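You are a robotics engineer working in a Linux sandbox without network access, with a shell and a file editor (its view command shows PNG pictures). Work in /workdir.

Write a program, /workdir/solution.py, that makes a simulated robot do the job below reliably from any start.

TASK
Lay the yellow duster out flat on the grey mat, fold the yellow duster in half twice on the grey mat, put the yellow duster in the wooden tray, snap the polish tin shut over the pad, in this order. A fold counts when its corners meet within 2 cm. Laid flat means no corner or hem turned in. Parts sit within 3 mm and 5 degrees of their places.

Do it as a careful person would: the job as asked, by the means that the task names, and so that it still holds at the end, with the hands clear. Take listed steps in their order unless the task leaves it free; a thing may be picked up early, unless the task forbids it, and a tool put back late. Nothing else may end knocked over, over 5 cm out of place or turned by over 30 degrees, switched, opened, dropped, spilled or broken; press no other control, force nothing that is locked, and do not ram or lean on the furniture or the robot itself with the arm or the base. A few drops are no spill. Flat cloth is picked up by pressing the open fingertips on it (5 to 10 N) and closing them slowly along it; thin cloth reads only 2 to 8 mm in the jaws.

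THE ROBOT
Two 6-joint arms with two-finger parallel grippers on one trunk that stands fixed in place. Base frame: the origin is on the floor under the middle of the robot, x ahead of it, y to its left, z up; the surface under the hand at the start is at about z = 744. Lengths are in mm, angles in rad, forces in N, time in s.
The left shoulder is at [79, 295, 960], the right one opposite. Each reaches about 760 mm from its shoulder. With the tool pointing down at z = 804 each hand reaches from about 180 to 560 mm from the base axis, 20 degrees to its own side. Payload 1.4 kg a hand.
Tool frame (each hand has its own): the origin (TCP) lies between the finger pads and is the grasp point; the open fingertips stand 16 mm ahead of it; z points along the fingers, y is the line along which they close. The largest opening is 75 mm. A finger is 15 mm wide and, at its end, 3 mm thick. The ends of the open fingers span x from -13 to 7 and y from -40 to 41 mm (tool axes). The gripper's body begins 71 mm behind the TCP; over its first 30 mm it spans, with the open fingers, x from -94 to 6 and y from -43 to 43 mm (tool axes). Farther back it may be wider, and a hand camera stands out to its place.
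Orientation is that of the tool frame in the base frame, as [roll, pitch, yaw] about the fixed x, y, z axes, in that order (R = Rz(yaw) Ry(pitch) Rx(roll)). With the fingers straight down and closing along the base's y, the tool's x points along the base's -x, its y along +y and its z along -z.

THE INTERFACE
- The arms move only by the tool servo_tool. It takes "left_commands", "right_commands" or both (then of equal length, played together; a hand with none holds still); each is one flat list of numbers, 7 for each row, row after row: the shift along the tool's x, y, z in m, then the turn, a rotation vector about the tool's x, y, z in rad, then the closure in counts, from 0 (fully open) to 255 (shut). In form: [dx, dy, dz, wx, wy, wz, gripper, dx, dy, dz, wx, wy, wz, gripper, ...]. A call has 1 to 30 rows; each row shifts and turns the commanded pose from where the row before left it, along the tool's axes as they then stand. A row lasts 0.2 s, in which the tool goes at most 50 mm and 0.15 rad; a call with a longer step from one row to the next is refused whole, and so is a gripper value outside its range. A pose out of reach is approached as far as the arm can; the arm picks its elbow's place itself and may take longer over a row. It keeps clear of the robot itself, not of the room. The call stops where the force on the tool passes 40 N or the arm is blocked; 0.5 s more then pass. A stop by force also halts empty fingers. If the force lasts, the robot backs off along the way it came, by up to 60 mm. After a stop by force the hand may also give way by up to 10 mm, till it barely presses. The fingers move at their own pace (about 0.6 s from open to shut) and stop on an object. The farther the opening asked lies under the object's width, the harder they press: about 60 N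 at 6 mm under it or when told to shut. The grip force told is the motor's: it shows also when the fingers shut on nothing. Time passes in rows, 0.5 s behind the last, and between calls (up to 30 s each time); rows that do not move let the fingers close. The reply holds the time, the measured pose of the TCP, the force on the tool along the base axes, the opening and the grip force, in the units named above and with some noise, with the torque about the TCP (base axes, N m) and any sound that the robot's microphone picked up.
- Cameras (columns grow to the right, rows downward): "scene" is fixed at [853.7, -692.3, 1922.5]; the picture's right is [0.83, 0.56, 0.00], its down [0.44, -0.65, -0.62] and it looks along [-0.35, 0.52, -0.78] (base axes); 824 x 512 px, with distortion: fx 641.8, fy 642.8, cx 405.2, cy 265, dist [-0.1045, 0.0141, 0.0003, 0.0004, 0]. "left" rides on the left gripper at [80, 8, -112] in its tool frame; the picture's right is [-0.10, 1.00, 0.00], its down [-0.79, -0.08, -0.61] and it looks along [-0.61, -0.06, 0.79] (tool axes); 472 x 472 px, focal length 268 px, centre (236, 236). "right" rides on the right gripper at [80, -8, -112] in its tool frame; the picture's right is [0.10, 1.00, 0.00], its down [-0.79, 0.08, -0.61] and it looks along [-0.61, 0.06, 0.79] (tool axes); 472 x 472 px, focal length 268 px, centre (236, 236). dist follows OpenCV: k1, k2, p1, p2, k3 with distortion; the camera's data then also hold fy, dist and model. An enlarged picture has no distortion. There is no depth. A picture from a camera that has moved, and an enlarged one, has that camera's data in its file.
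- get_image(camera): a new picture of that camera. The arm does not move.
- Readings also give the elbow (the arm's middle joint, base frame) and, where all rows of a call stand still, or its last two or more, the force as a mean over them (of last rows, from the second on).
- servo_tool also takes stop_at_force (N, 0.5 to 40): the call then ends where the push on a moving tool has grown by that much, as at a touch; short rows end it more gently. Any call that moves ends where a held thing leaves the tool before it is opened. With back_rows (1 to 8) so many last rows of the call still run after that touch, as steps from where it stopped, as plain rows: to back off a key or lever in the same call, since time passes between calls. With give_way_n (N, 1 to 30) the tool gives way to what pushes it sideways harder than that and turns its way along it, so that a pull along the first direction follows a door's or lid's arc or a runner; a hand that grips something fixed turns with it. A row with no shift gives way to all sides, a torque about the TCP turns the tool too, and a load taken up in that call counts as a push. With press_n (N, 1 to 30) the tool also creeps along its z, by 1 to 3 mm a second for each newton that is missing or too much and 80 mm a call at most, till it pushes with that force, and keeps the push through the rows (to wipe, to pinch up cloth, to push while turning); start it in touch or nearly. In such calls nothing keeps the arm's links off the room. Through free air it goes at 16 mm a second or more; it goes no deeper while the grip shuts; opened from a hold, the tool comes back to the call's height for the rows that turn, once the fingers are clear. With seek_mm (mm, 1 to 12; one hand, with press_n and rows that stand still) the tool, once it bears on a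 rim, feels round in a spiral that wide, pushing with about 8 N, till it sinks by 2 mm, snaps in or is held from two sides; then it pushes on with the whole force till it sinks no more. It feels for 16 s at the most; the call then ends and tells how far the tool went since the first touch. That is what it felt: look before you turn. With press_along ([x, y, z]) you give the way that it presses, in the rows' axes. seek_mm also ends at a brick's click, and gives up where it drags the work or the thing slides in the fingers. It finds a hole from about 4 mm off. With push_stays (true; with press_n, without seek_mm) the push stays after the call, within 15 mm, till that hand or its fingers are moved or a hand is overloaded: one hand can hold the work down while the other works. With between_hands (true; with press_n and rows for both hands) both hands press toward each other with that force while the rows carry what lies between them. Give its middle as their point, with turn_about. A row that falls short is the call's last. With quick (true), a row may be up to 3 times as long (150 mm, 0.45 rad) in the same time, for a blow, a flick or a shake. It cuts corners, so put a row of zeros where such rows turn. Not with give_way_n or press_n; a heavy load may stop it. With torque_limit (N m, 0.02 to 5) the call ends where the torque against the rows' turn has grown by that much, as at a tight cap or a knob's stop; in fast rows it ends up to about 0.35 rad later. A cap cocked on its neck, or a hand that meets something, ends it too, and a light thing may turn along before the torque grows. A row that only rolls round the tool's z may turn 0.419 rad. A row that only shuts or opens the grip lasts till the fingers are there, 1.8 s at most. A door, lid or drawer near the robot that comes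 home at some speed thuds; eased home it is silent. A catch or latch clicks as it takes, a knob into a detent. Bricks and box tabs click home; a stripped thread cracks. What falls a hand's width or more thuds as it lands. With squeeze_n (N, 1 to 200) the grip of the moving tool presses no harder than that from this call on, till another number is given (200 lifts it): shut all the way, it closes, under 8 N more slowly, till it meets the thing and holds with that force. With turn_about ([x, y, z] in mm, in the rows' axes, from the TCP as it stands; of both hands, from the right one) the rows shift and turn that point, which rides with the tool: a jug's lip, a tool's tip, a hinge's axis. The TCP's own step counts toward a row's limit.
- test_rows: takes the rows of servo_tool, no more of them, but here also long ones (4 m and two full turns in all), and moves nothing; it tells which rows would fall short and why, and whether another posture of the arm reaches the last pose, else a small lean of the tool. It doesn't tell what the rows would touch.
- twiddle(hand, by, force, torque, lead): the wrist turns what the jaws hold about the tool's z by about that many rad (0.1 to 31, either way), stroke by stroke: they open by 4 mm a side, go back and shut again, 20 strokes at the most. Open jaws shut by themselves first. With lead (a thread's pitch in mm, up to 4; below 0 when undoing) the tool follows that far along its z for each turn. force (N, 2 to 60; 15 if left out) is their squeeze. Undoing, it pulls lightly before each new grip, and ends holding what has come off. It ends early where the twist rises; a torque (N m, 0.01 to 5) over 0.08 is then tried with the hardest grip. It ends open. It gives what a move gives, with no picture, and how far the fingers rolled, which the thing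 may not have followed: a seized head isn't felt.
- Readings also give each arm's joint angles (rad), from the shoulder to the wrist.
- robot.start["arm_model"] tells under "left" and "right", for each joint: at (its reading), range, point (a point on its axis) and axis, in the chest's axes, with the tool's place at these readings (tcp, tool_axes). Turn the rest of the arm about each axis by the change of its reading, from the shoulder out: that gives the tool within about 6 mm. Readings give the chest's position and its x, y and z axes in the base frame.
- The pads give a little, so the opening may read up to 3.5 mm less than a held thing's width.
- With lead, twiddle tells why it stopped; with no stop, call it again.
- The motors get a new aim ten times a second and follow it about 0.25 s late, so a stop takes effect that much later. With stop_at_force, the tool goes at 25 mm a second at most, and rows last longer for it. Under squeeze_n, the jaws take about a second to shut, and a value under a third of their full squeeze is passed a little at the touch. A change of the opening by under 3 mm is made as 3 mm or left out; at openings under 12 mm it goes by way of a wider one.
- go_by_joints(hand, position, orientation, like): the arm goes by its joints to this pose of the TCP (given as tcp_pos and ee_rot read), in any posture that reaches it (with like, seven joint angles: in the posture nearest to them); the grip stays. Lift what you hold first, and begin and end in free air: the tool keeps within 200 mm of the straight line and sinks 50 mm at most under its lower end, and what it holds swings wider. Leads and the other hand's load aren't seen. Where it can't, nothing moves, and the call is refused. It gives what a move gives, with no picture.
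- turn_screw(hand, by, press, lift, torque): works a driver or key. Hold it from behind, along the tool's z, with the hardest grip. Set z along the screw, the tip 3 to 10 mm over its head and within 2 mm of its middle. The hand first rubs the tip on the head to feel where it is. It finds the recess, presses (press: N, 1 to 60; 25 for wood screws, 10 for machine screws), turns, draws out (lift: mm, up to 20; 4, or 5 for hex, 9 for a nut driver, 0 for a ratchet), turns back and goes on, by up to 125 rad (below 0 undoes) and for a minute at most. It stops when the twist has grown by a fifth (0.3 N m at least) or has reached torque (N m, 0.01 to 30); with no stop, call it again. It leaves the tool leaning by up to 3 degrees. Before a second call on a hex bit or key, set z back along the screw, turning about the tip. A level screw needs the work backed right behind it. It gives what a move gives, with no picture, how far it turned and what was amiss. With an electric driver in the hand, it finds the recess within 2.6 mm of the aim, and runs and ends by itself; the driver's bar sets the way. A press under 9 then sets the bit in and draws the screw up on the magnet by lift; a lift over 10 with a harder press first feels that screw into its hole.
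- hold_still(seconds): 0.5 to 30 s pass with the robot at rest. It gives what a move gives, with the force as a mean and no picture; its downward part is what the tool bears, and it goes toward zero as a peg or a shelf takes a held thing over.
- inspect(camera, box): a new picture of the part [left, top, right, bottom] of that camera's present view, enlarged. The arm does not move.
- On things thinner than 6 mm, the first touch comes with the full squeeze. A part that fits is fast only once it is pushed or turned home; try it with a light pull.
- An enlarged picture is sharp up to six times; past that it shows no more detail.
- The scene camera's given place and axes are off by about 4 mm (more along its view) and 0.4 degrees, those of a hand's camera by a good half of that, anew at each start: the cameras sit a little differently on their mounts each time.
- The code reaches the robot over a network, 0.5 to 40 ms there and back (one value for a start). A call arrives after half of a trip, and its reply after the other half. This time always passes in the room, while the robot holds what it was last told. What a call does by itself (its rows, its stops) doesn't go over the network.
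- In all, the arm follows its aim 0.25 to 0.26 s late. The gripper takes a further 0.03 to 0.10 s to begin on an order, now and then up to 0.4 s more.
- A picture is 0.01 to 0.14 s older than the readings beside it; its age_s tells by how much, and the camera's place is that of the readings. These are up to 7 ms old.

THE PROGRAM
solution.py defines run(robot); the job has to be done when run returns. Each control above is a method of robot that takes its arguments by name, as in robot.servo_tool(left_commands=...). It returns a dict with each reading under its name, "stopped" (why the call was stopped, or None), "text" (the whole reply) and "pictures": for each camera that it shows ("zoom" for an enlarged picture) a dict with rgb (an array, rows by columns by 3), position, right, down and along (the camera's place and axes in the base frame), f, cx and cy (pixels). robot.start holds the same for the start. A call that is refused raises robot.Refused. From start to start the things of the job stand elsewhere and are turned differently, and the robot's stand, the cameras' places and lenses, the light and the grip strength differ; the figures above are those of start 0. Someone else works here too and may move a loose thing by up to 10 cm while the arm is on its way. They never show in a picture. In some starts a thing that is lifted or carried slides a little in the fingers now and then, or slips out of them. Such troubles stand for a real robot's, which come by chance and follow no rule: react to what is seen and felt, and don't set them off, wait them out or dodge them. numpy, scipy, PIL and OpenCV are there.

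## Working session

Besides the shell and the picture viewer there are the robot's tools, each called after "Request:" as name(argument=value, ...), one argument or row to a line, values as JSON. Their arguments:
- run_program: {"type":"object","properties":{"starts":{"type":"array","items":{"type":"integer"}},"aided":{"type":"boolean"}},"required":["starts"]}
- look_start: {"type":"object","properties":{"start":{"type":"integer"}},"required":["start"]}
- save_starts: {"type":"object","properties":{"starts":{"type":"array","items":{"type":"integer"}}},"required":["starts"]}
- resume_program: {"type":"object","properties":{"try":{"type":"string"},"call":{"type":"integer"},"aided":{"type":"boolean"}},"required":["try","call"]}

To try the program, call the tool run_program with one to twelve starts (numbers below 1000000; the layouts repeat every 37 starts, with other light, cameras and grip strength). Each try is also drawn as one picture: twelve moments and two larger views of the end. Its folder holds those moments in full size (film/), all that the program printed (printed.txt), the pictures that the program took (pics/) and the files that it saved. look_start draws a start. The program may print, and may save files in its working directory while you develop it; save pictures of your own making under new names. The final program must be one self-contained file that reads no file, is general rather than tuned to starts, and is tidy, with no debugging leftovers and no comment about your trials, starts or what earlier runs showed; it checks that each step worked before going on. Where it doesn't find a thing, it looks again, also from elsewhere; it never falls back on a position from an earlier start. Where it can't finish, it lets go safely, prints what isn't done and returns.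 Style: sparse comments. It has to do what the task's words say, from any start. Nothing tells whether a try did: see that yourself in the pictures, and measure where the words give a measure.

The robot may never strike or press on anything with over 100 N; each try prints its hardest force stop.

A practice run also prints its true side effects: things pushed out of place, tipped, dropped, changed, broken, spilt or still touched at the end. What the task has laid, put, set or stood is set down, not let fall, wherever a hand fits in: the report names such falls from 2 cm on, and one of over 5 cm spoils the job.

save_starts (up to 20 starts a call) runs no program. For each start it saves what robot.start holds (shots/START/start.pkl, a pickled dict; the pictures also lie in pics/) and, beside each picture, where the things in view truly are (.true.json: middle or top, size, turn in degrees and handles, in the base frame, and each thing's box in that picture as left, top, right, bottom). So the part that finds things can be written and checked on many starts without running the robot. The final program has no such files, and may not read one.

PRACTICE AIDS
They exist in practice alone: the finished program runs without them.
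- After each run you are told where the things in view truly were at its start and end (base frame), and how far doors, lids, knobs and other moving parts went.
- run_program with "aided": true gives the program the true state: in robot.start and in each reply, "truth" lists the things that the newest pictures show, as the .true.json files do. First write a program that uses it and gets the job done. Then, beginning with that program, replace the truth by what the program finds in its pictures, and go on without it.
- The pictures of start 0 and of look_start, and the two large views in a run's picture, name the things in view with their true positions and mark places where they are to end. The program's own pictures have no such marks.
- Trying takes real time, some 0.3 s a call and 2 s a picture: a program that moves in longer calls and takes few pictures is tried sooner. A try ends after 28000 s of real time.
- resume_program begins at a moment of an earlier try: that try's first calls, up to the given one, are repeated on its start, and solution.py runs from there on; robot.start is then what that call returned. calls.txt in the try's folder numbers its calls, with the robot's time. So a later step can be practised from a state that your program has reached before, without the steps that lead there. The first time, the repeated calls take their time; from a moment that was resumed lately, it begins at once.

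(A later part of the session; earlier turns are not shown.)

View /workdir/view/a.jpg

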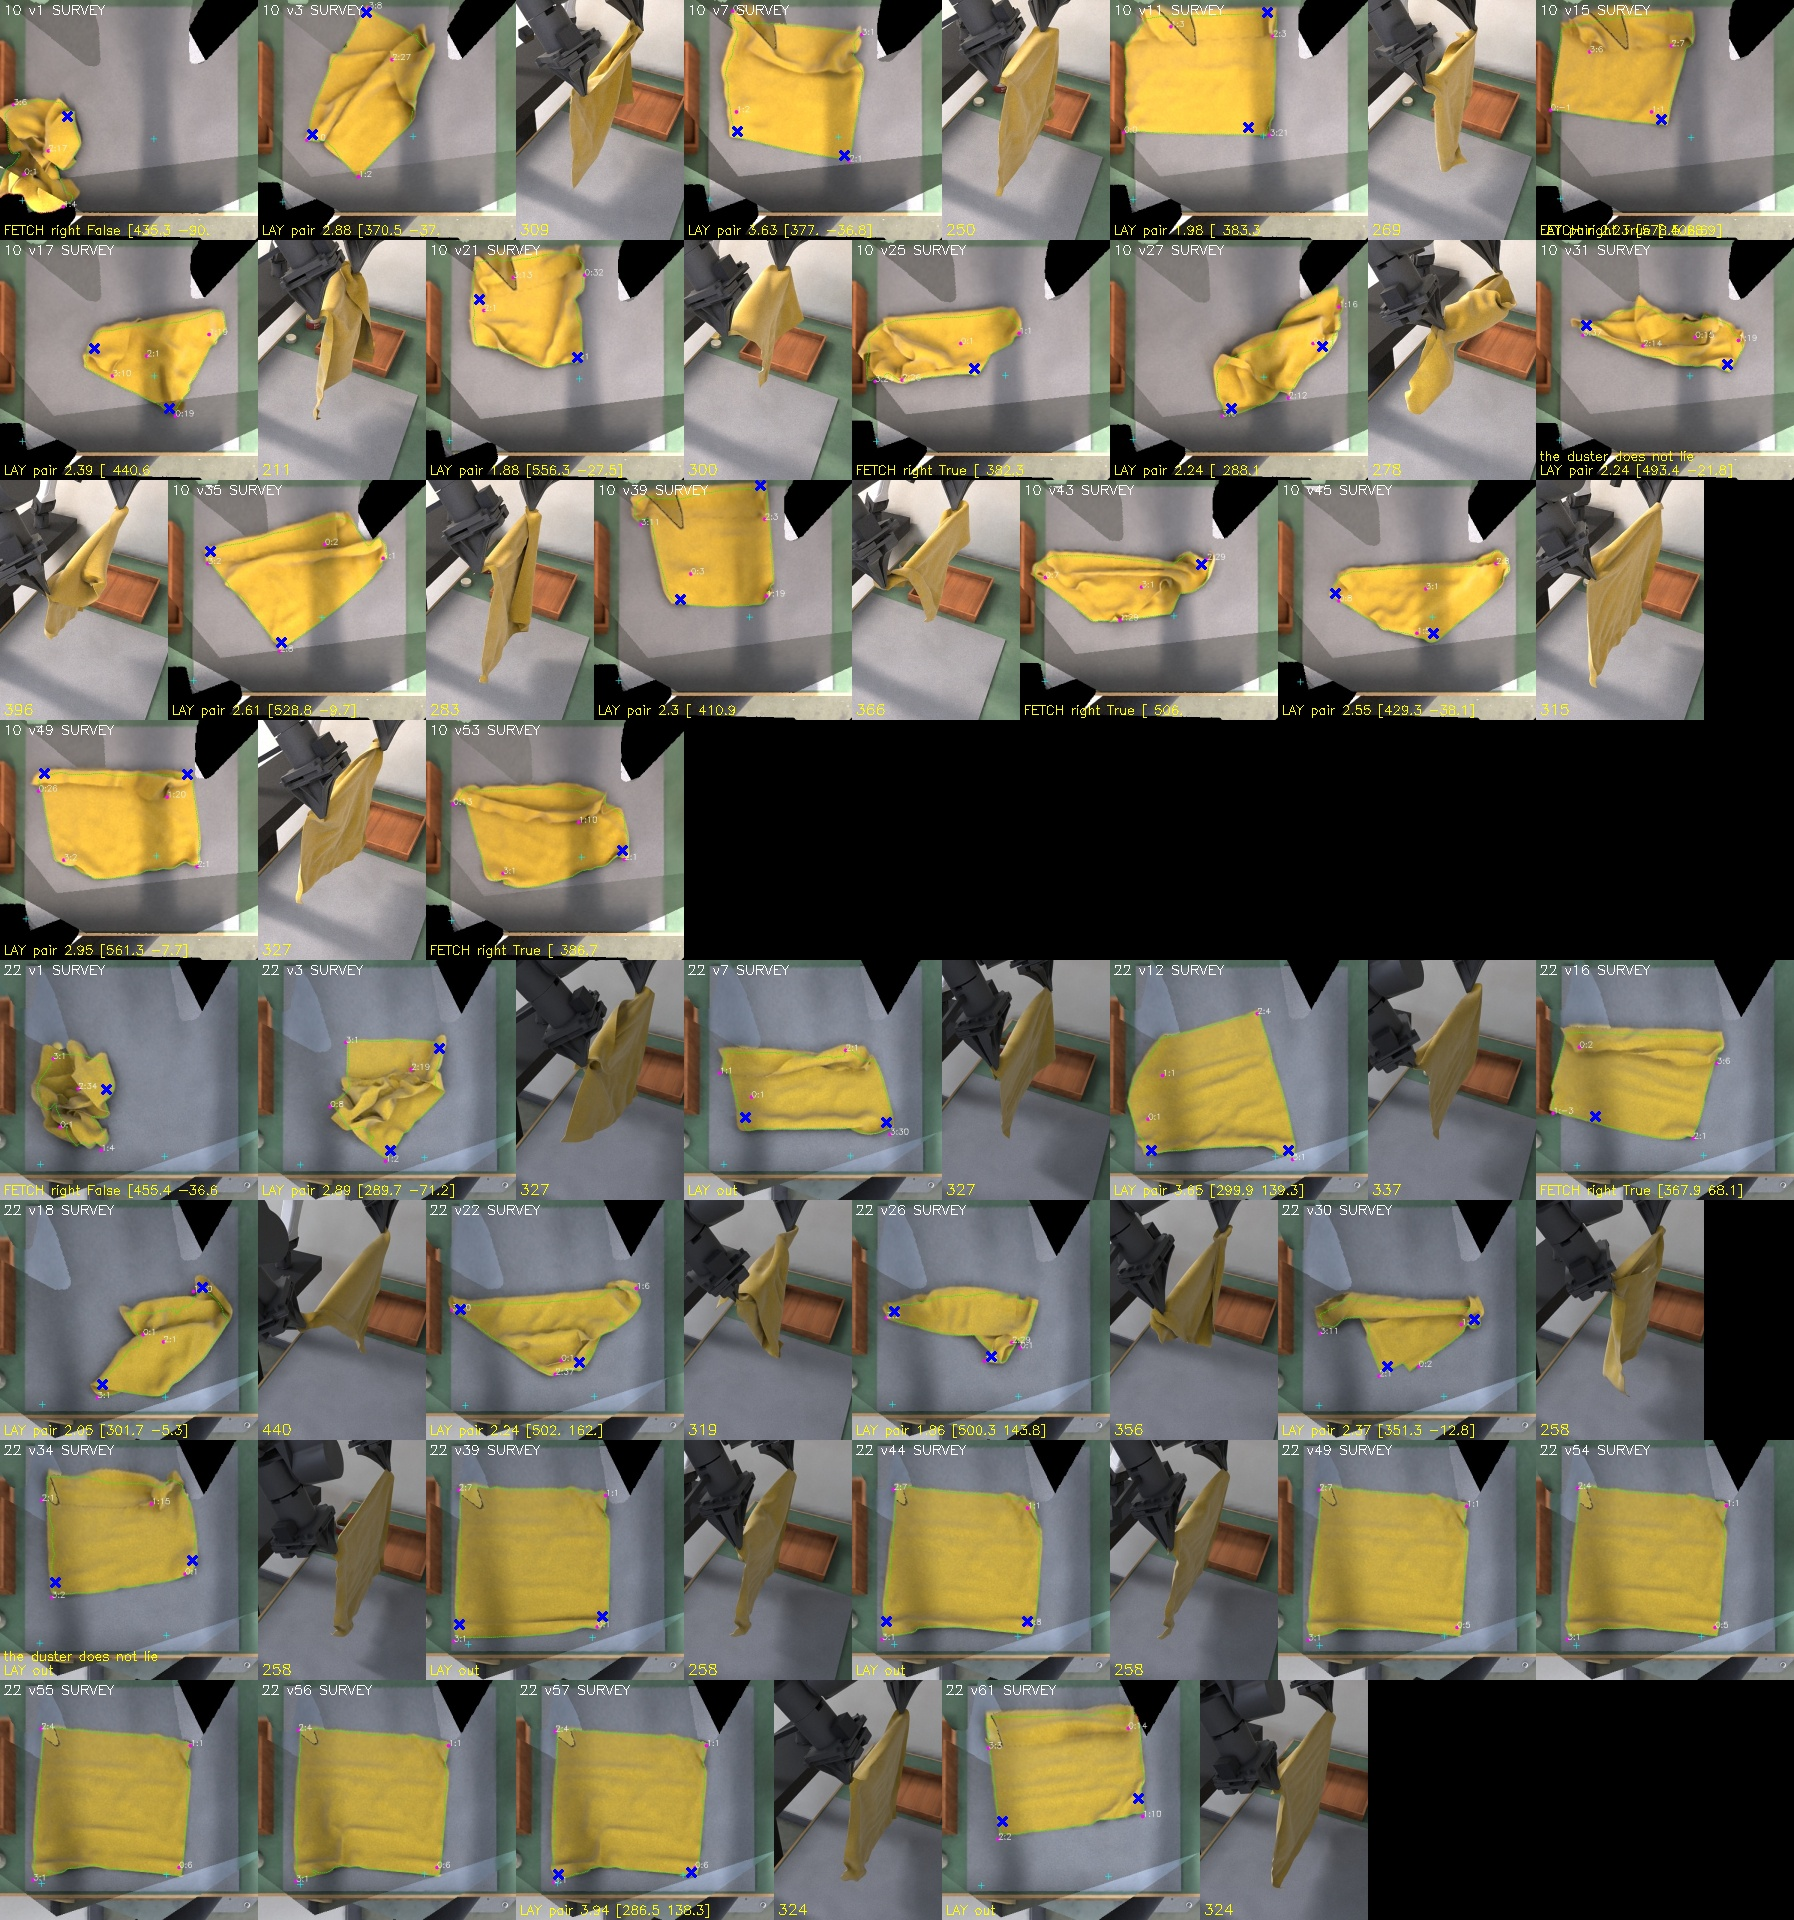

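```bash
cd /workdir; cat src/10_camera.py src/40_bench.py
```

```text
# ---------------------------------------------------------------- pictures

class View:
    """A picture with its camera."""

    def __init__(self, picture):
        self.rgb = picture['rgb']
        self.position = np.array(picture['position'], float)
        self.axes = np.array([picture['right'], picture['down'], picture['along']], float)
        self.focal = vec(picture['f'], picture.get('fy', picture['f']))
        self.centre = vec(picture['cx'], picture['cy']) - 0.5
        self.dist = list(picture.get('dist', (0, 0)))[:2]
        self.hidden = np.zeros(self.rgb.shape[:2], bool)
        logs = np.log(cv2.GaussianBlur(self.rgb.astype(np.float32), (0, 0), 0.8) + 4)
        self.red, self.blue, self.light = logs[..., 0] - logs[..., 1], logs[..., 2] - logs[..., 1], logs[..., 1]

    def moved(self, rotation, pivot, shift):
        other = object.__new__(View)
        other.__dict__.update(self.__dict__)
        other.position = pivot + rotation @ (self.position - pivot) + shift
        other.axes = self.axes @ rotation.T
        return other

    def stretch(self, flat):
        r2 = np.minimum((flat ** 2).sum(-1, keepdims=True), 2)
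        return 1 + self.dist[0] * r2 + self.dist[1] * r2 ** 2

    def project(self, points):
        local = (np.asarray(points, float) - self.position) @ self.axes.T
        flat = local[..., :2] / np.maximum(local[..., 2:], 1)
        return flat * self.stretch(flat) * self.focal + self.centre

    def rays(self, pixels):
        seen = flat = (np.asarray(pixels, float) - self.centre) / self.focal
        for _ in range(4):
            flat = seen / self.stretch(flat)
        return flat @ self.axes[:2] + self.axes[2]

    def ground(self, pixels, z):
        rays = self.rays(pixels)
        return (self.position + rays * (z - self.position[2]) / rays[..., 2:])[..., :2]

    def sample(self, image, points):
        """The image's values where a grid of points appears; nan outside the picture."""
        pixels = np.clip(self.project(points), -9, 9999).astype(np.float32)
        return cv2.remap(image.astype(np.float32), pixels, None, cv2.INTER_LINEAR, borderValue=np.nan)

    def hide(self, points, margin):
        """Marks the convex body with these corners as standing in the way."""
        depth = (points - self.position) @ self.axes[2] - 10
        front, back = points[depth > 0], points[depth <= 0]
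        if len(front):
            share = depth[depth > 0][:, None] / (depth[depth > 0][:, None] - depth[depth <= 0])
            cut = front[:, None] + share[..., None] * (back - front[:, None])
            hull = cv2.convexHull(np.round(self.project(np.vstack([front, *cut]))).astype(np.int32))
            body = np.zeros(self.hidden.shape, np.uint8)
            cv2.fillConvexPoly(body, hull, 1)
            self.hidden |= grown(body, margin)

    def yellow(self):
        return (self.blue < -0.33) & (self.red < -0.55 * self.blue) & (self.red > -0.02)

    def green(self):
        return (self.red < -0.11) & (self.blue < -0.03)

    def grey(self):
        return (abs(self.red) < 0.13) & (self.blue > -0.06) & (self.blue < 0.25)

    def wooden(self):
        return (self.red > 0.22) & (self.red > -0.65 * self.blue) & (self.red < -2 * self.blue)

    def crimson(self):
        return (self.red > 0.3) & (self.red > -2 * self.blue)

    def shine(self):
        """How much lighter each place is than the table top."""
        green = self.green()
        return self.light - np.median(self.light[green] if green.any() else self.light)

    def cream(self, least=0.4):
        return (self.red > -0.08) & (self.red < 0.22) & (self.blue > -0.33) & (self.blue < -0.01) & (self.shine() > least)

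    def inside_tin(self):
        return self.yellow() | self.cream() | (self.shine() < -0.8) & ~self.green() & ~self.crimson()


def disc(radius):
    return cv2.getStructuringElement(cv2.MORPH_ELLIPSE, (2 * int(radius) + 1,) * 2)


def grown(mask, radius):
    return cv2.dilate(mask.astype(np.uint8), disc(radius)) > 0


def shrunk(mask, radius):
    return cv2.erode(mask.astype(np.uint8), disc(radius)) > 0


def largest(mask):
    count, labels, stats, _ = cv2.connectedComponentsWithStats(mask.astype(np.uint8))
    return labels == 1 + np.argmax(stats[1:, cv2.CC_STAT_AREA]) if count > 1 else mask


class Grid:
    """A square top view of the table; columns run along the frame's x, rows along its y."""

    def __init__(self, frame, half, cell):
        self.frame, self.cell = frame, cell
        self.ticks = np.arange(-half, half + cell / 2, cell)
        self.points = frame.world(np.dstack(np.meshgrid(self.ticks, self.ticks)))

    def level(self, z):
        return np.dstack([self.points, np.full(self.points.shape[:2], z)])

    def place(self, cells):
        return self.frame.world(self.ticks[0] + self.cell * np.asarray(cells, float))


def box_mean(image, half, cell):
    return cv2.blur(image, tuple(2 * int(round(h / cell)) + 1 for h in half), borderType=cv2.BORDER_CONSTANT)


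def rough_mat(view):
    """The grey rectangle that the green table top surrounds."""
    cell, ring = 6, 36
    green = grown(shrunk(view.green(), 3), 3)
    table = np.zeros(green.shape, np.uint8)
    if green.any():
        cv2.fillConvexPoly(table, cv2.convexHull(cv2.findNonZero(green.astype(np.uint8))), 1)
    grey = (view.grey() | view.yellow()) & (table > 0)
    share = np.prod(MAT_HALF) / np.prod(MAT_HALF + ring)
    best = (-np.inf, None)
    for yaw in np.radians(np.arange(-60, 31, 3)):
        grid = Grid(Frame((480, -100), yaw), 700, cell)
        is_green, is_grey = (np.nan_to_num(view.sample(m, grid.level(MAT_Z))) for m in (green, grey))
        inside = box_mean(is_green, MAT_HALF, cell)
        around = (box_mean(is_green, MAT_HALF + ring, cell) - share * inside) / (1 - share)
        score = around - 3 * inside + 2 * box_mean(is_grey, MAT_HALF, cell)
        row, column = np.unravel_index(np.argmax(score), score.shape)
        if score[row, column] > best[0]:
            best = (score[row, column], Frame(grid.place((column, row)), yaw))
    return best[1]


def mat_rim(mat, eye):
    """Points along the mat's outline as it appears from the eye, and their outward directions."""
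    points, normals = [], []
    for axis, sign in itertools.product((0, 1), (-1, 1)):
        normal = sign * (mat.x, mat.y)[axis]
        middle = mat.origin + normal * MAT_HALF[axis]
        z = TABLE_Z if (eye[:2] - middle) @ normal > 0 else MAT_Z
        for step in np.linspace(-1, 1, 39) * (MAT_HALF[1 - axis] - 8):
            points.append(at(middle + step * across(normal), z))
            normals.append(at(normal, 0))
    return np.array(points), np.array(normals)


def match_rim(view, mat, reach):
    """Seeks the step from grey to green within reach (px) of the mat's expected outline."""
    points, normals = mat_rim(mat, view.position)
    pixels = view.project(points)
    along = view.project(points + np.cross(UP, normals)) - pixels
    out = along[:, ::-1] * [1, -1] / (np.linalg.norm(along, axis=1, keepdims=True) + 1e-9)
    out *= np.sign(((view.project(points + normals) - pixels) * out).sum(1))[:, None]
    steps = np.arange(-reach - 3, reach + 3.1, 0.5)
    probes = pixels[:, None] + out[:, None] * steps[:, None]

    def read(image, outside=np.nan):
        return map_coordinates(image.astype(np.float32), [probes[..., 1], probes[..., 0]], order=1, cval=outside)

    tint, light = read(view.red + view.blue), read(view.light)
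    fits = (read(view.grey() & ~view.hidden)[:, :-12] > 0.5) & (read(view.green())[:, 12:] > 0.5)
    fits &= light[:, :-12] > light[:, 12:] - 0.1
    drop = np.where(fits, (tint[:, :-4] - tint[:, 4:])[:, 4:-4], 0)
    peak = drop.max(1, keepdims=True)
    weight = np.clip(drop - 0.6 * peak, 0, None) * (abs(np.arange(drop.shape[1]) - drop.argmax(1)[:, None]) < 5)
    shift = (weight * steps[6:-6]).sum(1) / (weight.sum(1) + 1e-9)
    good = (peak[:, 0] > 0.1) & ((points - view.position) @ view.axes[2] > 30)
    return good, (pixels + out * shift[:, None])[good], out[good]


def fit_to_rim(model, spread, reaches, noise):
    """Finds the parameters at which each (view, mat) of model(parameters) shows the rim where it is expected."""
    guess = np.zeros(len(spread))
    for reach in reaches:
        matches = [match_rim(view, mat, reach) for view, mat in model(guess * spread)]
        scale = max(reach / 6, noise)

        def misfit(x):
            errors = np.concatenate([((view.project(mat_rim(mat, view.position)[0][good]) - pixels) * out).sum(1)
                                     for (view, mat), (good, pixels, out) in zip(model(x * spread), matches)])
            return np.r_[np.sign(errors) * np.sqrt(np.log1p((errors / scale) ** 2)) / 2, x]

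        result = least_squares(misfit, guess, max_nfev=15)
        guess = result.x
    return guess * spread, int((abs(result.fun[:-len(spread)]) < 0.5).sum())


# ---------------------------------------------------------------- the workplace

ARM_SPREAD = vec(*[0.03] * 6, *[6] * 3, *[0.004] * 3, *[2] * 3)
PARKED = {LEFT: (vec(330, 330, 1040), tool(0, 0.2), OPEN), RIGHT: (vec(330, -330, 1040), tool(0, 0.2), OPEN)}
STAY = (None, None, None)


class Bench:
    """The robot at the table, and where the mat lies."""

    def __init__(self, robot):
        self.rig = Rig(robot)
        self.mat = self.work = None
        self.usual = {}

    def find_mat(self):
        rig = self.rig
        for attempt in range(3):
            view = rig.masked(View(rig.picture(SCENE)), SCENE)
            rough = rough_mat(view)

            def model(x):
                return [(view.moved(turn(x[:3]), view.position, x[3:6]), Frame(rough.origin + x[6:8], rough.yaw + x[8]))]

            fit, support = fit_to_rim(model, vec(*[0.005] * 3, *[4] * 3, 30, 30, 0.1), (14, 6, 3), 0.5)
            if support >= 25:
                rig.scene_error, self.mat = fit[:6], model(fit)[0][1]
                rig.mat, self.work = self.mat, Frame((0, 0), self.mat.yaw)
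                return
            rig.go({hand: (tip + [-70, 0, 60 * attempt], R, grip) for hand, (tip, R, grip) in PARKED.items()})
        raise Setback('the grey mat is not in sight')

    def calibrate(self):
        """Learns how each arm's readings are off, from several views of the mat's edges."""
        rig = self.rig
        tours = {LEFT: [(170, 200, 300, 0.4), (-20, 250, 240, -0.3), (60, 330, 380, 0.2), (100, 150, 400, -0.3)],
                 RIGHT: [(170, -190, 300, -0.3), (-80, -220, 240, 0.4), (130, 130, 330, 0.0), (60, -150, 420, 0.2)]}
        seen = {hand: [] for hand in HANDS}
        for stops in zip(*tours.values()):
            goals = {}
            for hand, (x, y, height, swing) in zip(tours, stops):
                target = at(self.mat.world((x, y)), MAT_Z)
                goals[hand] = (*rig.viewpoint(hand, target, height, bearing(hand, target) + swing), OPEN)
            rig.move(goals, rest=1)
            for hand in HANDS:
                seen[hand].append((rig.masked(View(rig.picture(hand)), hand), rig.reading(hand)))
        for hand in HANDS:
            def model(x):
                return [(rig.corrected(view, hand, reading, x), self.mat) for view, reading in seen[hand]]

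            errors, support = fit_to_rim(model, ARM_SPREAD, (36, 16, 6, 3), 0.7)
            note('calibrated', hand, np.degrees(errors[:6]), errors[6:9], np.degrees(errors[9:12]), errors[12:], support)
            if support < 80:
                raise Setback("the mat's edges are not in sight")
            rig.errors[hand] = self.usual[hand] = errors

    def sighted(self, hand):
        """The hand's view; the mat's edges in it tell how the arm is off in this posture."""
        rig = self.rig
        view, reading = View(rig.picture(hand)), rig.reading(hand)
        view.hidden = rig.masked(rig.corrected(view, hand, reading, rig.errors[hand]), hand).hidden

        def errors(change):
            return self.usual[hand] + np.r_[change, np.zeros(6)]

        change, support = fit_to_rim(lambda x: [(rig.corrected(view, hand, reading, errors(x)), self.mat)],
                                     vec(*[0.008] * 6, *[2] * 3), (12, 4), 0.7)
        rig.errors[hand] = self.usual[hand] #dev
        before = rig.pose(hand) #dev
        rig.errors[hand] = errors(change * (support >= 20))
        note('  sighted', hand, support, rig.tip(hand) - before[0], 57.3 * before[1] @ turn_between(before[1], rig.pose(hand)[1]))
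        return rig.corrected(view, hand, reading, rig.errors[hand])

    def on_mat(self, points, margin=0):
        return (abs(self.mat.local(points)) < MAT_HALF - margin).all()

    def clears(self, tip, R):
        """Whether the hand keeps off the mat and off what stands beside it."""
        parts = tip + (np.vstack([PALM, box((-100, 10), (-66, 66), (-101, -200)), HAND_CAMERA]) - TIP) @ R.T
        side = self.mat.local(parts)[:, 1]
        return (parts[:, 2] - MAT_Z > np.select([side > MAT_HALF[1] + 15, side < -MAT_HALF[1] - 55], [36, 155], 12)).all()

    def overlook(self, hand, point, height=420):
        target = at(point, MAT_Z)
        return (*self.rig.viewpoint(hand, target, height, bearing(hand, target) / 2), OPEN)

    def scene_view(self, xs=(-300, 300), ys=(-290, 520)):
        return self.rig.zoom_on([at(self.mat.world(corner), MAT_Z) for corner in itertools.product(xs, ys)])

    def press(self, hand, goal=STAY, rows=5, force=8, **options):
        """Presses straight down while the rows run."""
        down = [round(float(v), 3) for v in -UP @ self.rig.pose(hand)[1]]
        return self.rig.move({hand: goal}, rows=rows, press_n=force, press_along=down, **options)

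    def touch(self, hand, force=8):
        """Sinks until the fingertips bear on something, and tells at what height."""
        for _ in range(4):
            before = self.rig.tip(hand)[2]
            self.press(hand, force=force)
            if self.rig.force(hand)[2] > force / 2 or abs(self.rig.tip(hand)[2] - before) < 1:
                break
        return self.rig.tip(hand)[2]

    def park(self, hands=HANDS):
        rig = self.rig
        rig.go({hand: [(at(rig.tip(hand), max(rig.tip(hand)[2], 900)), None, None), PARKED[hand]] for hand in hands})
```

```bash
cd /workdir; cat src/20_rig.py src/30_outline.py
```

```text
# ---------------------------------------------------------------- the robot

def box(xs, ys, zs):
    return np.array(list(itertools.product(xs, ys, zs)), float)


def closure(gap):
    return 255 * (1 - gap / FULL_GAP)


SHUT, OPEN = 255.0, 0.0
TRUNK_PLATE = box((-30, 175), (-410, 410), (805, 860))
HAND_BODY = box((-100, 10), (-66, 66), (-62, -200))
PALM = box((-94, 6), (-43, 43), (-71,))
HAND_CAMERA = box((0, 105), (-32, 32), (-92, -150))
FINGER = np.vstack([box((-14, 8), (-1, 5), (18,)), box((-50, 8), (-1, 28), (-62,))])
EYE = vec(80, 0, -112)
WALLS = vec(450, 664)


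class Rig:
    """The robot, with its readings corrected by what the cameras showed."""

    def __init__(self, robot):
        self.robot, self.state = robot, robot.start
        self.errors = {hand: np.zeros(15) for hand in HANDS}
        self.scene_error, self.mat = np.zeros(6), None
        self.scene = View(robot.start['pictures'].get(SCENE) or self.picture(SCENE))
        self.grip = {hand: SHUT if self.state[hand + '_grasp_force'] > 5 else closure(self.gap(hand))
                     for hand in HANDS}

    def gap(self, hand):
        return float(np.clip(self.state[hand + '_finger_gap'], 0, FULL_GAP))

    def force(self, hand):
        return np.array(self.state[hand + '_contact_force'], float)

    def torque(self, hand):
        return np.array(self.state[hand + '_torque'], float)

    def reading(self, hand):
        R = Rotation.from_euler('xyz', self.state[hand + '_ee_rot']).as_matrix()
        return self.state[hand + '_tcp_pos'] + R @ TIP, R

    def pose(self, hand):
        tip, R = with_offsets(hand, *self.reading(hand), self.errors[hand][:6])
        return tip + self.errors[hand][6:9], R

    def tip(self, hand):
        return self.pose(hand)[0]

    def as_read(self, hand, tip, R):
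        return with_offsets(hand, tip - self.errors[hand][6:9], R, -self.errors[hand][:6])

    def reaches(self, hand, tip, R, margin=0.05):
        parts = tip + (np.vstack([EYE, PALM]) - TIP) @ R.T
        if ((parts[:, 0] < [208] + [186] * len(PALM)) & (parts[:, 2] < 895)).any() or posture(hand, tip, R)[2] < 0:
            return False
        return posture(hand, *self.as_read(hand, tip, R))[2] > margin

    def fits(self, hand, tip, R, margin=0.05, leeway=0):
        """Whether the arm reaches the pose and keeps off the walls behind the table and at its left."""
        parts = tip + (np.vstack([HAND_BODY, HAND_CAMERA]) - TIP) @ R.T
        farthest = np.vstack([self.mat.local(parts), self.mat.local(posture(hand, tip, R)[0][3]) + 62])
        return (farthest < WALLS + leeway).all() and self.reaches(hand, tip, R, margin)

    def leaned(self, hand, tip, R, margin=0.05):
        """R, leaned away from the shoulder as far as it takes to reach the tip."""
        axis = at(-across(toward(bearing(hand, tip))), 0)
        for angle in np.arange(0, 1.7, 0.025):
            if self.reaches(hand, tip, turn(axis * angle) @ R, margin):
                return turn(axis * angle) @ R
        return R

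    def course(self, goals, step, rows, pace):
        """For each hand the (tip, R, grip) that lead through its goals in short steps."""
        paths = {hand: [(*self.pose(hand), self.grip[hand])] for hand in goals}
        for stage in range(max(map(len, goals.values()))):
            legs, count = {}, rows
            for hand, path in paths.items():
                goal = goals[hand][stage] if stage < len(goals[hand]) else (None, None, None)
                tip, R, grip = (old if new is None else new for old, new in zip(path[-1], goal))
                moves = goal[0] is not None or goal[1] is not None
                start = attitude(hand, *path[-1][:2])
                spin = attitude(hand, tip, self.leaned(hand, tip, R) if moves else R) - start
                legs[hand] = (path[-1][0], start, path[-1][2], tip - path[-1][0], spin, grip - path[-1][2], moves)
                count = max(count, int(np.ceil(max(norm(tip - path[-1][0]) / step, norm(spin) / 0.13) / pace)))
            for hand, (tip, start, grip, shift, spin, squeeze, moves) in legs.items():
                for share in np.arange(1, count + 1) / count:
                    there, turned = tip + shift * share, from_attitude(start + spin * share)
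                    paths[hand].append((there, self.leaned(hand, there, turned, 0.02) if moves else turned,
                                        grip + squeeze * share))
        return paths

    def move(self, goals, step=42, rows=1, rest=0, **options):
        """Takes each hand through its (tip, R, grip) goals; None keeps a part as it is."""
        goals = {hand: goal if isinstance(goal, list) else [goal] for hand, goal in goals.items()}
        pace = 3 if options.get('quick') else 1
        paths = self.course(goals, step, rows, pace)
        for hand, path in paths.items():
            if min(posture(hand, tip, R)[2] for tip, R, _ in path) < -0.2:
                raise Setback(f'the way is out of the {hand} arm\'s reach')
        read = [[(*self.as_read(hand, tip, R), grip) for tip, R, grip in path] for hand, path in paths.items()]
        commands = []
        for before, after in itertools.pairwise(zip(*read)):
            legs = [(R0, tip1 - R1 @ TIP - tip0 + R0 @ TIP, turn_between(R0, R1), np.clip(grip, 0, 255))
                    for (tip0, R0, _), (tip1, R1, grip) in zip(before, after)]
            size = max(max(norm(shift) / 49, norm(spin) / 0.148) for _, shift, spin, _ in legs)
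            parts = max(1, int(np.ceil(size / pace)))
            for part in range(parts):
                commands.append([[*(shift @ R @ turn(spin * part / parts) / parts / 1000), *(spin / parts), grip]
                                 for R, shift, spin, grip in legs])
        commands += [[[0] * 6 + row[6:] for row in commands[-1]]] * rest
        for first in range(0, len(commands), 30):
            batch = np.round(commands[first:first + 30], 6)
            self.state = self.robot.servo_tool(
                **{hand + '_commands': batch[:, i].ravel().tolist() for i, hand in enumerate(goals)}, **options)
            self.grip.update(zip(goals, batch[-1, :, 6]))
            if self.state['stopped']:
                break
        return self.state['stopped']

    def go(self, goals, **options):
        """A move through free air; it has to arrive."""
        goals = {hand: goal if isinstance(goal, list) else [goal] for hand, goal in goals.items()}
        ends = {hand: goal[-1][0] for hand, goal in goals.items() if goal[-1][0] is not None}
        for _ in range(3):
            stopped = self.move(goals, **options)
            if not stopped and all(norm(self.tip(hand) - end) < 30 for hand, end in ends.items()):
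                return
            goals = {hand: self.remaining(hand, goal) for hand, goal in goals.items()}
        raise Setback('the arm was stopped on its way')

    def remaining(self, hand, goal):
        placed = [i for i, (tip, _, _) in enumerate(goal) if tip is not None]
        return goal[min(placed, key=lambda i: norm(goal[i][0] - self.tip(hand)), default=0):]

    def settle(self, goals, within=1.5):
        for _ in range(3):
            if all(norm(self.tip(hand) - goal[0]) < within for hand, goal in goals.items()):
                break
            self.move(goals)

    def picture(self, camera, window=None):
        if window is None:
            return self.robot.get_image(camera=camera)['pictures'][camera]
        return self.robot.inspect(camera=camera, box=[int(v) for v in window])['pictures']['zoom']

    def corrected(self, view, hand, reading, errors):
        tip, R = with_offsets(hand, *reading, errors[:6])
        view = view.moved(turn(reading[1] @ errors[9:12]), view.position, reading[1] @ errors[12:])
        return view.moved(R @ reading[1].T, reading[0], tip + errors[6:9] - reading[0])

    def look(self, camera, window=None):
        view = View(self.picture(camera, window))
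        if camera == SCENE:
            view = view.moved(turn(self.scene_error[:3]), view.position, self.scene_error[3:])
        else:
            view = self.corrected(view, camera, self.reading(camera), self.errors[camera])
        return self.masked(view, camera)

    def masked(self, view, camera):
        """Marks where the robot itself stands in the picture."""
        scale = view.focal[0] / 268
        view.hide(TRUNK_PLATE, 4 * scale)
        for hand in HANDS:
            tip, R = self.pose(hand)
            parts = [(FINGER + [0, self.gap(hand) / 2, 0]) * [1, side, 1] for side in (-1, 1)] + [HAND_BODY]
            for part in parts + [HAND_CAMERA] * (hand != camera):
                view.hide(tip + (part - TIP) @ R.T, scale * (7 if hand == camera else 2))
            if hand != camera:
                cube = box(*[(-50, 50)] * 3)
                for ends in itertools.pairwise(posture(hand, tip, R)[0][:5]):
                    view.hide(np.vstack([end + cube for end in ends]), 1)
        return view

    def zoom_on(self, points):
        """The scene camera's picture of these points."""
        pixels = self.scene.project(points)
        size = self.scene.rgb.shape[1::-1]
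        low, high = np.clip(pixels.min(0), 0, np.subtract(size, 60)), np.clip(pixels.max(0), 60, size)
        return self.look(SCENE, [*low, *np.maximum(high, low + 60)])

    def viewpoint(self, hand, target, height, azimuth):
        """A pose from which the hand's camera, about this high above the target, sees it clear of the fingers."""
        options = itertools.product(np.arange(-0.2, 0.9, 0.05), (0.25, 0.15, 0.05), (1, 0.9, 0.8, 0.7))
        for tilt, ahead, scale in sorted(options, key=lambda o: abs(o[0] + 0.1) - 2 * o[1] - 2 * o[2]):
            R, sight = tool(azimuth, tilt), tool(azimuth, tilt + ahead)[:, 2]
            tip = target + sight * scale * height / sight[2] - R @ (EYE - TIP)
            if self.fits(hand, tip, R, 0.08):
                return tip, R
        raise Setback('the arm cannot look there')


# ---------------------------------------------------------------- outlines

def filled(mask):
    contours, _ = cv2.findContours(mask.astype(np.uint8), cv2.RETR_EXTERNAL, cv2.CHAIN_APPROX_NONE)
    return cv2.drawContours(np.zeros(mask.shape, np.uint8), contours, -1, 1, cv2.FILLED) > 0


def fit_line(points):
    middle = points.mean(0)
    direction = np.linalg.svd(points - middle, full_matrices=False)[2][0]
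    return middle, direction * np.sign(direction @ (points[-1] - points[0]))


def crossing(first, second):
    return first[0] + first[1] * ((second[0] - first[0]) @ across(second[1])) / (first[1] @ across(second[1]) + 1e-9)


def straight_run(points, slack=6):
    """The chord from the first point as far as the points keep to a straight line."""
    for end in range(10, len(points), 3):
        if abs((points[:end] - points[0]) @ across(unit(points[end] - points[0]))).max() > slack:
            return points[end - 3] - points[0]
    return points[-1] - points[0]


class Tip:
    """A place on the rim; its quality tells how much it looks like one of the duster's corners."""

    def __init__(self, outline, index):
        sides = [outline.rim[(index + way * np.arange(200)) % len(outline.rim)] for way in (1, -1)]
        lines = [fit_line(side[5:26]) for side in sides]
        self.point = outline.rim[index]
        self.angle = (heading(lines[1][1]) - heading(lines[0][1])) % (2 * np.pi)
        self.inward = toward(heading(lines[0][1]) + self.angle / 2)
        self.hems = [straight_run(side) for side in sides]
        self.blunt = norm(crossing(*lines) - self.point)
        if self.blunt < 9 and abs(self.angle - np.pi / 2) < 0.45:
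            self.point = crossing(*lines)
        square = np.exp(-((self.angle - np.pi / 2) / 0.35) ** 2 - (max(self.blunt - 4, 0) / 7) ** 2)
        straight = np.mean([min(norm(hem) / 120, 1) for hem in self.hems])
        self.quality = max(square * (0.4 + 0.6 * straight), float(np.interp(self.angle, (1.1, 2.6), (0.45, 0))))

    def link(self, other):
        """How likely the other tip is the next corner along one of this one's hems."""
        chord = other.point - self.point
        fits = max(np.exp(-(wrap(heading(hem) - heading(chord)) / 0.22) ** 2) * min(norm(hem) / norm(chord), 1) ** 0.5
                   for hem in self.hems)
        return self.quality * fits * np.interp(norm(chord), (120, 320, 375, 410), (0, 1, 1, 0))


class Outline:
    """Where a thing lies: of its colour in some view and of another in none."""

    CELL = 2

    def __init__(self, frame, views, colour=View.yellow, z=MAT_Z + 2, thinnest=1):
        self.grid, self.views = Grid(frame, 560, self.CELL), views
        level = self.grid.level(z)
        seen, bare = np.zeros((2, *level.shape[:2]), bool)
        for view in views:
            thing = filled(colour(view))
            seen |= view.sample(thing, level) > 0.5
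            bare |= view.sample(~thing & ~view.hidden, level) > 0.5
        self.mask = filled(largest(grown(shrunk(seen & ~bare, thinnest), thinnest)))
        self.area = self.mask.sum() * self.CELL ** 2
        if self.area < 2500:
            raise Setback('it is not in sight')
        contour = max(cv2.findContours(self.mask.astype(np.uint8), cv2.RETR_EXTERNAL, cv2.CHAIN_APPROX_NONE)[0],
                      key=len)[:, 0]
        self.rim, self.sure = self.traced(contour, grown(bare, 3)[contour[:, 1], contour[:, 0]])
        self.points = self.grid.points[self.mask]
        self.centre = self.points.mean(0)

    def traced(self, contour, sure):
        """The rim anticlockwise in steps of one cell, and where it borders on bare table."""
        rim = gaussian_filter1d(self.grid.place(contour), 1.2, axis=0, mode='wrap')
        if cv2.contourArea(rim.astype(np.float32), True) < 0:
            rim, sure = rim[::-1], sure[::-1]
        way = np.r_[0, np.cumsum(np.linalg.norm(np.diff(rim, axis=0), axis=1))]
        steps = np.arange(0, way[-1], self.CELL)
        return np.c_[np.interp(steps, way, rim[:, 0]), np.interp(steps, way, rim[:, 1])], np.interp(steps, way, sure) > 0.5

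    def strayed(self, other):
        """How far most of the rim lies from the other outline's."""
        rim = self.rim[self.sure] if self.sure.any() else self.rim
        return np.median(np.linalg.norm(rim[::4, None] - other.rim, axis=2).min(1))

    def distance(self, point):
        return np.linalg.norm(self.rim - point, axis=1).min()

    def corner(self, guess, inward, reach=20):
        """The corner near the guess whose edges face against these two directions."""
        along = np.roll(self.rim, -3, 0) - np.roll(self.rim, 3, 0)
        facing = np.c_[-along[:, 1], along[:, 0]] @ inward.T / (np.linalg.norm(along, axis=1, keepdims=True) + 1e-9)
        for _ in range(2):
            local = (self.rim - guess) @ inward.T
            on_edge = self.sure[:, None] & (facing > 0.85) & (abs(local) < reach) & (abs(local[:, ::-1] - 28) < 24)
            guess = guess + [np.median(local[on, k]) if on.sum() > 4 else 0 for k, on in enumerate(on_edge.T)] @ inward
            reach = 12
        return guess

    def tips(self):
        """The places where the rim sticks out, and plain places between them."""
        ahead, behind = (np.roll(self.rim, shift, 0) - self.rim for shift in (-18, 18))
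        angles = (np.arctan2(behind[:, 1], behind[:, 0]) - np.arctan2(ahead[:, 1], ahead[:, 0])) % (2 * np.pi)
        free, found = self.sure & (angles < 3.4), []
        for index in np.argsort(angles):
            if free[index]:
                found.append(Tip(self, index))
                free[np.arange(index - 20, index + 21) % len(free)] = False
        return found


class Rectangle:
    """The four straight edges that fit an outline; the corners run anticlockwise from the near left one."""

    def __init__(self, outline, frame):
        rim = outline.rim
        corners = cv2.boxPoints(cv2.minAreaRect(rim.astype(np.float32))).astype(float)
        angles = [(heading(corner - corners.mean(0)) - frame.yaw - np.pi / 2) % (2 * np.pi) for corner in corners]
        corners = corners[np.argsort(angles)]
        for slack in (30, 12, 6):
            lines = []
            for start, end in zip(corners, np.roll(corners, -1, 0)):
                along, off = ((rim - start) @ np.c_[unit(end - start), across(unit(end - start))]).T
                near = (abs(along / norm(end - start) - 0.5) < 0.42) & (abs(off) < slack) & outline.sure
                lines.append(fit_line(rim[near]) if near.sum() > 10 else (start, unit(end - start)))
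            corners = np.array([crossing(lines[i - 1], lines[i]) for i in range(4)])
        self.corners, self.centre = corners, corners.mean(0)
        self.edges = np.roll(corners, -1, 0) - corners
        self.lengths = np.linalg.norm(self.edges, axis=1)
        self.width, self.depth = self.lengths[0::2].mean(), self.lengths[1::2].mean()
        self.yaw = heading(self.edges[1] - self.edges[3])
        border = np.vstack([corner + np.outer(np.linspace(0, 1, 60), edge) for corner, edge in zip(corners, self.edges)])
        apart = np.linalg.norm(border[:, None] - rim, axis=2)
        self.dent = max(apart.min(0)[outline.sure].max(initial=0), apart.min(1)[outline.sure[apart.argmin(1)]].max(initial=0))

    def misfit(self, first, second):
        """How far the edges are from having these two lengths in turn."""
        return min(abs(self.lengths - sides).max() for sides in ([first, second] * 2, [second, first] * 2))

    def inward(self, corner):
        """The directions of the two edges that leave a corner."""
        return np.array([unit(self.edges[corner]), across(unit(self.edges[corner]))])

    def middle(self, edge):
        """An edge's middle and the direction along it."""
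        return self.corners[edge] + self.edges[edge] / 2, unit(self.edges[edge])
```

```bash
cd /workdir; cat src/00_geometry.py
```

```text
"""Lay out, fold and stow the duster, then snap the polish tin shut over its pad.

Lengths are in mm. A pose is (tip, R): the point between the fingertips and the tool's axes.
"""
import contextlib
import itertools

import cv2
import numpy as np
from scipy.ndimage import gaussian_filter1d, map_coordinates
from scipy.optimize import least_squares
from scipy.spatial.transform import Rotation

LEFT, RIGHT = HANDS = ('left', 'right')
SCENE = 'scene'
TABLE_Z, MAT_Z = 740.0, 744.0
MAT_HALF = np.array([240.0, 250.0])
SIDE = 348.0
ARM_BASE = {LEFT: np.array([60.0, 300.0, 960.0]), RIGHT: np.array([60.0, -300.0, 960.0])}
TIP = np.array([0.0, 0.0, 16.0])
UP = np.array([0.0, 0.0, 1.0])
FULL_GAP = 75.0


class Setback(Exception):
    """A step did not work; it may be tried again."""


# ---------------------------------------------------------------- geometry

def vec(*values):
    return np.array(values, float)


def at(point, z):
    return vec(point[0], point[1], z)


def norm(v):
    return float(np.linalg.norm(v))


def unit(v):
    return v / (norm(v) + 1e-9)


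def heading(v):
    return float(np.arctan2(v[1], v[0]))


def toward(angle):
    return vec(np.cos(angle), np.sin(angle))


def across(v):
    return vec(-v[1], v[0])


def wrap(angle, period=2 * np.pi):
    return (angle + period / 2) % period - period / 2


def turn(rotvec):
    return cv2.Rodrigues(np.asarray(rotvec, float))[0]


def turn_between(R0, R1):
    return Rotation.from_matrix(R0.T @ R1).as_rotvec()


def tool(azimuth, tilt=0.0):
    """Fingers down, leaning toward the azimuth and closing across it."""
    return turn([0, 0, azimuth]) @ turn([0, np.pi - tilt, 0])


def bearing(hand, point):
    return heading(point[:2] - ARM_BASE[hand][:2])


def attitude(hand, tip, R):
    """R as a lean (a level rotation vector) and an azimuth within half a turn of the arm's bearing."""
    lean = unit(np.cross(-UP, R[:, 2])) * np.arccos(np.clip(-R[2, 2], -1, 1))
    ahead = bearing(hand, tip)
    return vec(lean[0], lean[1], ahead + wrap(heading(-turn(-lean) @ R[:, 0]) - ahead))


def from_attitude(angles):
    return turn(at(angles, 0)) @ tool(angles[2])


def posture(hand, tip, R):
    """A point on each joint's axis, the axes, and the margin to the arm's limits."""
    upper, fore, link = 264.0, 252.2, 74.0
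    wrist = tip - R @ (TIP + [44, 0, 166.3])
    swing = bearing(hand, wrist)
    plane = turn([0, 0, swing])
    out, hinge = plane[:, 0], plane[:, 1]
    M = plane.T @ R
    pitch = np.arctan2(M[0, 2], M[2, 2]) % (2 * np.pi)
    yaw, roll = np.arcsin(np.clip(-M[1, 2], -1, 1)), np.arctan2(M[1, 0], M[1, 1])
    shoulder = ARM_BASE[hand] + 20 * out
    knuckle = wrist - link * (np.sin(pitch) * out + np.cos(pitch) * UP)
    span = knuckle - shoulder
    bend = np.arccos(np.clip((span @ span - upper ** 2 - fore ** 2) / (2 * upper * fore), -1, 1))
    lift = np.arctan2(span @ out, span[2]) - np.arctan2(fore * np.sin(bend), upper + fore * np.cos(bend))
    elbow = shoulder + upper * (np.sin(lift) * out + np.cos(lift) * UP)
    bend += 0.2402
    margin = min((upper + fore - 4 - norm(span)) / 200, 2.06 - lift, lift + 1.536, 3.054 - bend,
                 1.536 - abs(pitch - lift - bend), 1.536 - abs(yaw), 2.06 - abs(roll), 1.45 - abs(swing),
                 (norm((wrist - shoulder)[:2]) - 70) / 100)
    points = [ARM_BASE[hand], shoulder, elbow, knuckle, wrist, wrist]
    axes = [UP, hinge, hinge, hinge, np.cos(pitch) * out - np.sin(pitch) * UP, R[:, 2]]
    return points, axes, margin


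def balls(hand, tip, R):
    """Centres and radii of balls that hold the hand and the forearm."""
    _, _, elbow, knuckle, wrist, _ = posture(hand, tip, R)[0]
    parts = np.array([(-5, 0, -35, 32), (-44, 0, -120, 68), (65, 0, -130, 42), (-44, 0, -180, 52)], float)
    arm = [knuckle + share * (elbow - knuckle) for share in (0, 0.25, 0.5, 0.75, 1)]
    return np.vstack([tip + parts[:, :3] @ R.T, arm]), np.r_[parts[:, 3], [52] * len(arm)]


def clearance(poses):
    """The room between the two arms."""
    (left, left_radii), (right, right_radii) = (balls(hand, *poses[hand][:2]) for hand in HANDS)
    return (np.linalg.norm(left[:, None] - right, axis=2) - left_radii[:, None] - right_radii).min()


def with_offsets(hand, tip, R, offsets):
    """The pose that results from turning each joint by its offset."""
    points, axes, _ = posture(hand, tip, R)
    for point, axis, offset in reversed(list(zip(points, axes, offsets))):
        step = turn(axis * offset)
        tip, R = point + step @ (tip - point), step @ R
    return tip, R


class Frame:
    """A place and a turn on the table."""

    def __init__(self, origin, yaw):
        self.origin, self.yaw = np.array(origin[:2], float), float(yaw)
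        self.x = toward(yaw)
        self.y = across(self.x)

    def world(self, local):
        return self.origin + np.asarray(local, float) @ np.array([self.x, self.y])

    def local(self, world):
        return (np.asarray(world, float)[..., :2] - self.origin) @ np.array([self.x, self.y]).T
```

```bash
cd /workdir; r=runs/051_start5; sed -n 236,276p $r/log.txt | cut -c1-200 | grep -v gather | grep -v uneven | tail -22; ls $r/pics | grep png | sed -n 40,62p | tr '\n' ' '
```

```text
  #195 servo_tool t=241.1 w=504 4 {'press_n': 8} r[458, -41, 761] F[-1, 0, 8] g22.1
  #196 servo_tool t=242.5 w=509 4 {'press_n': 8} r[458, -44, 761] F[1, 4, 12] g11.6
  #197 servo_tool t=243.8 w=513 4 {'press_n': 8} r[459, -48, 762] F[1, 8, 10] g7.6
  #198 servo_tool t=244.6 w=517 1  r[458, -48, 762] F[0, 4, 10] g7.6
NIP right => 7.6 at [460.5 -16.8] err [-1.2 -1.  -5.4] att [ 0.4 -2.8  7.6]
PEEK 28 right nip [463.4 -38.1 738.7] 7.6 [-0.4  4.4  9.7] TRUE [[479, -37, 746], [478, -38, 751], [476, -362, 750], [474, -364, 746]] pairs [5. 5. 5. 5.] all 327 top 765.0
  #200 servo_tool t=246.2 w=523 5  l[310, -97, 811] F[1, 1, 1] g2.6 r[454, -123, 812] F[1, 2, 0] g4.3
PEEK 29 right raised peel 0.00 TRUE [[474, -118, 795], [473, -118, 800], [476, -362, 750], [474, -364, 746]] pairs [5. 5. 5. 5.] all 252 top 812.0
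CLEAR 38.04
  #202 servo_tool t=250.8 w=540 20  l[310, 39, 922] F[1, 1, 0] g2.6 r[454, 1, 922] F[0, 1, 0] g4.0
CLEAR 80.65
VIEW 30 #203 t=251 A=0.57 corners [[470, 21, 922], [470, 15, 926], [522, -133, 750], [520, -135, 746]] open 0.28 top 931.0
ENDS guessed [ 307.7 -149.   478.6 -150.7] seen [ 345.  -148.5  478.8 -139.8] TRUE [[470, 21, 922], [470, 15, 926], [522, -133, 750], [520, -135, 746]] pairs [7. 7. 5. 5.] all 240 top 931.0
  #204 servo_tool t=253.4 w=550 9  l[344, -50, 816] F[0, 1, 1] g2.6 r[460, -60, 816] F[-1, -1, 0] g4.0
  sighted right 15 [0. 0. 0.] [0. 0. 0.]
VIEW 31 #205 t=253 A=0.25 corners [[478, -42, 814], [477, -48, 818], [522, -133, 750], [520, -135, 746]] open 0.28 top 822.0
ENDS shift [0. 0.] TRUE [[478, -42, 814], [477, -48, 818], [522, -133, 750], [520, -135, 746]] pairs [7. 7. 5. 5.] all 123 top 822.0
  #206 servo_tool t=255.5 w=559 6  l[343, -129, 777] F[0, 1, 1] g2.6 r[455, -131, 772] F[-2, 0, 0] g4.0
  #207 servo_tool t=256.3 w=562 1  l[343, -125, 773] F[1, 0, 0] g2.6 r[454, -134, 771] F[1, 0, -1] g4.0
PEEK 32 right laid [ 460.8 -112.8  757.2] 4.0 [ 0.8  0.4 -1.2] TRUE [[472, -117, 768], [472, -122, 772], [522, -133, 750], [520, -135, 746]] pairs [6. 6. 5. 5.] all 56 top 778.0
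  #209 servo_tool t=258.1 w=568 6  l[343, -154, 782] F[0, 1, 0] g22.4
  #210 servo_tool t=259.0 w=571 2  l[313, -118, 845] F[1, 0, -1] g22.4
126_left.png 140_zoom.png 144_right.png 157_zoom.png 161_zoom.png 162_left.png 163_right.png 165_left.png 167_zoom.png 168_left.png 169_right.png 170_left.png 177_right.png 188_zoom.png 193_zoom.png 194_left.png 195_right.png 199_zoom.png 200_left.png 201_zoom.png 202_left.png 216_zoom.png 217_right.png 
```

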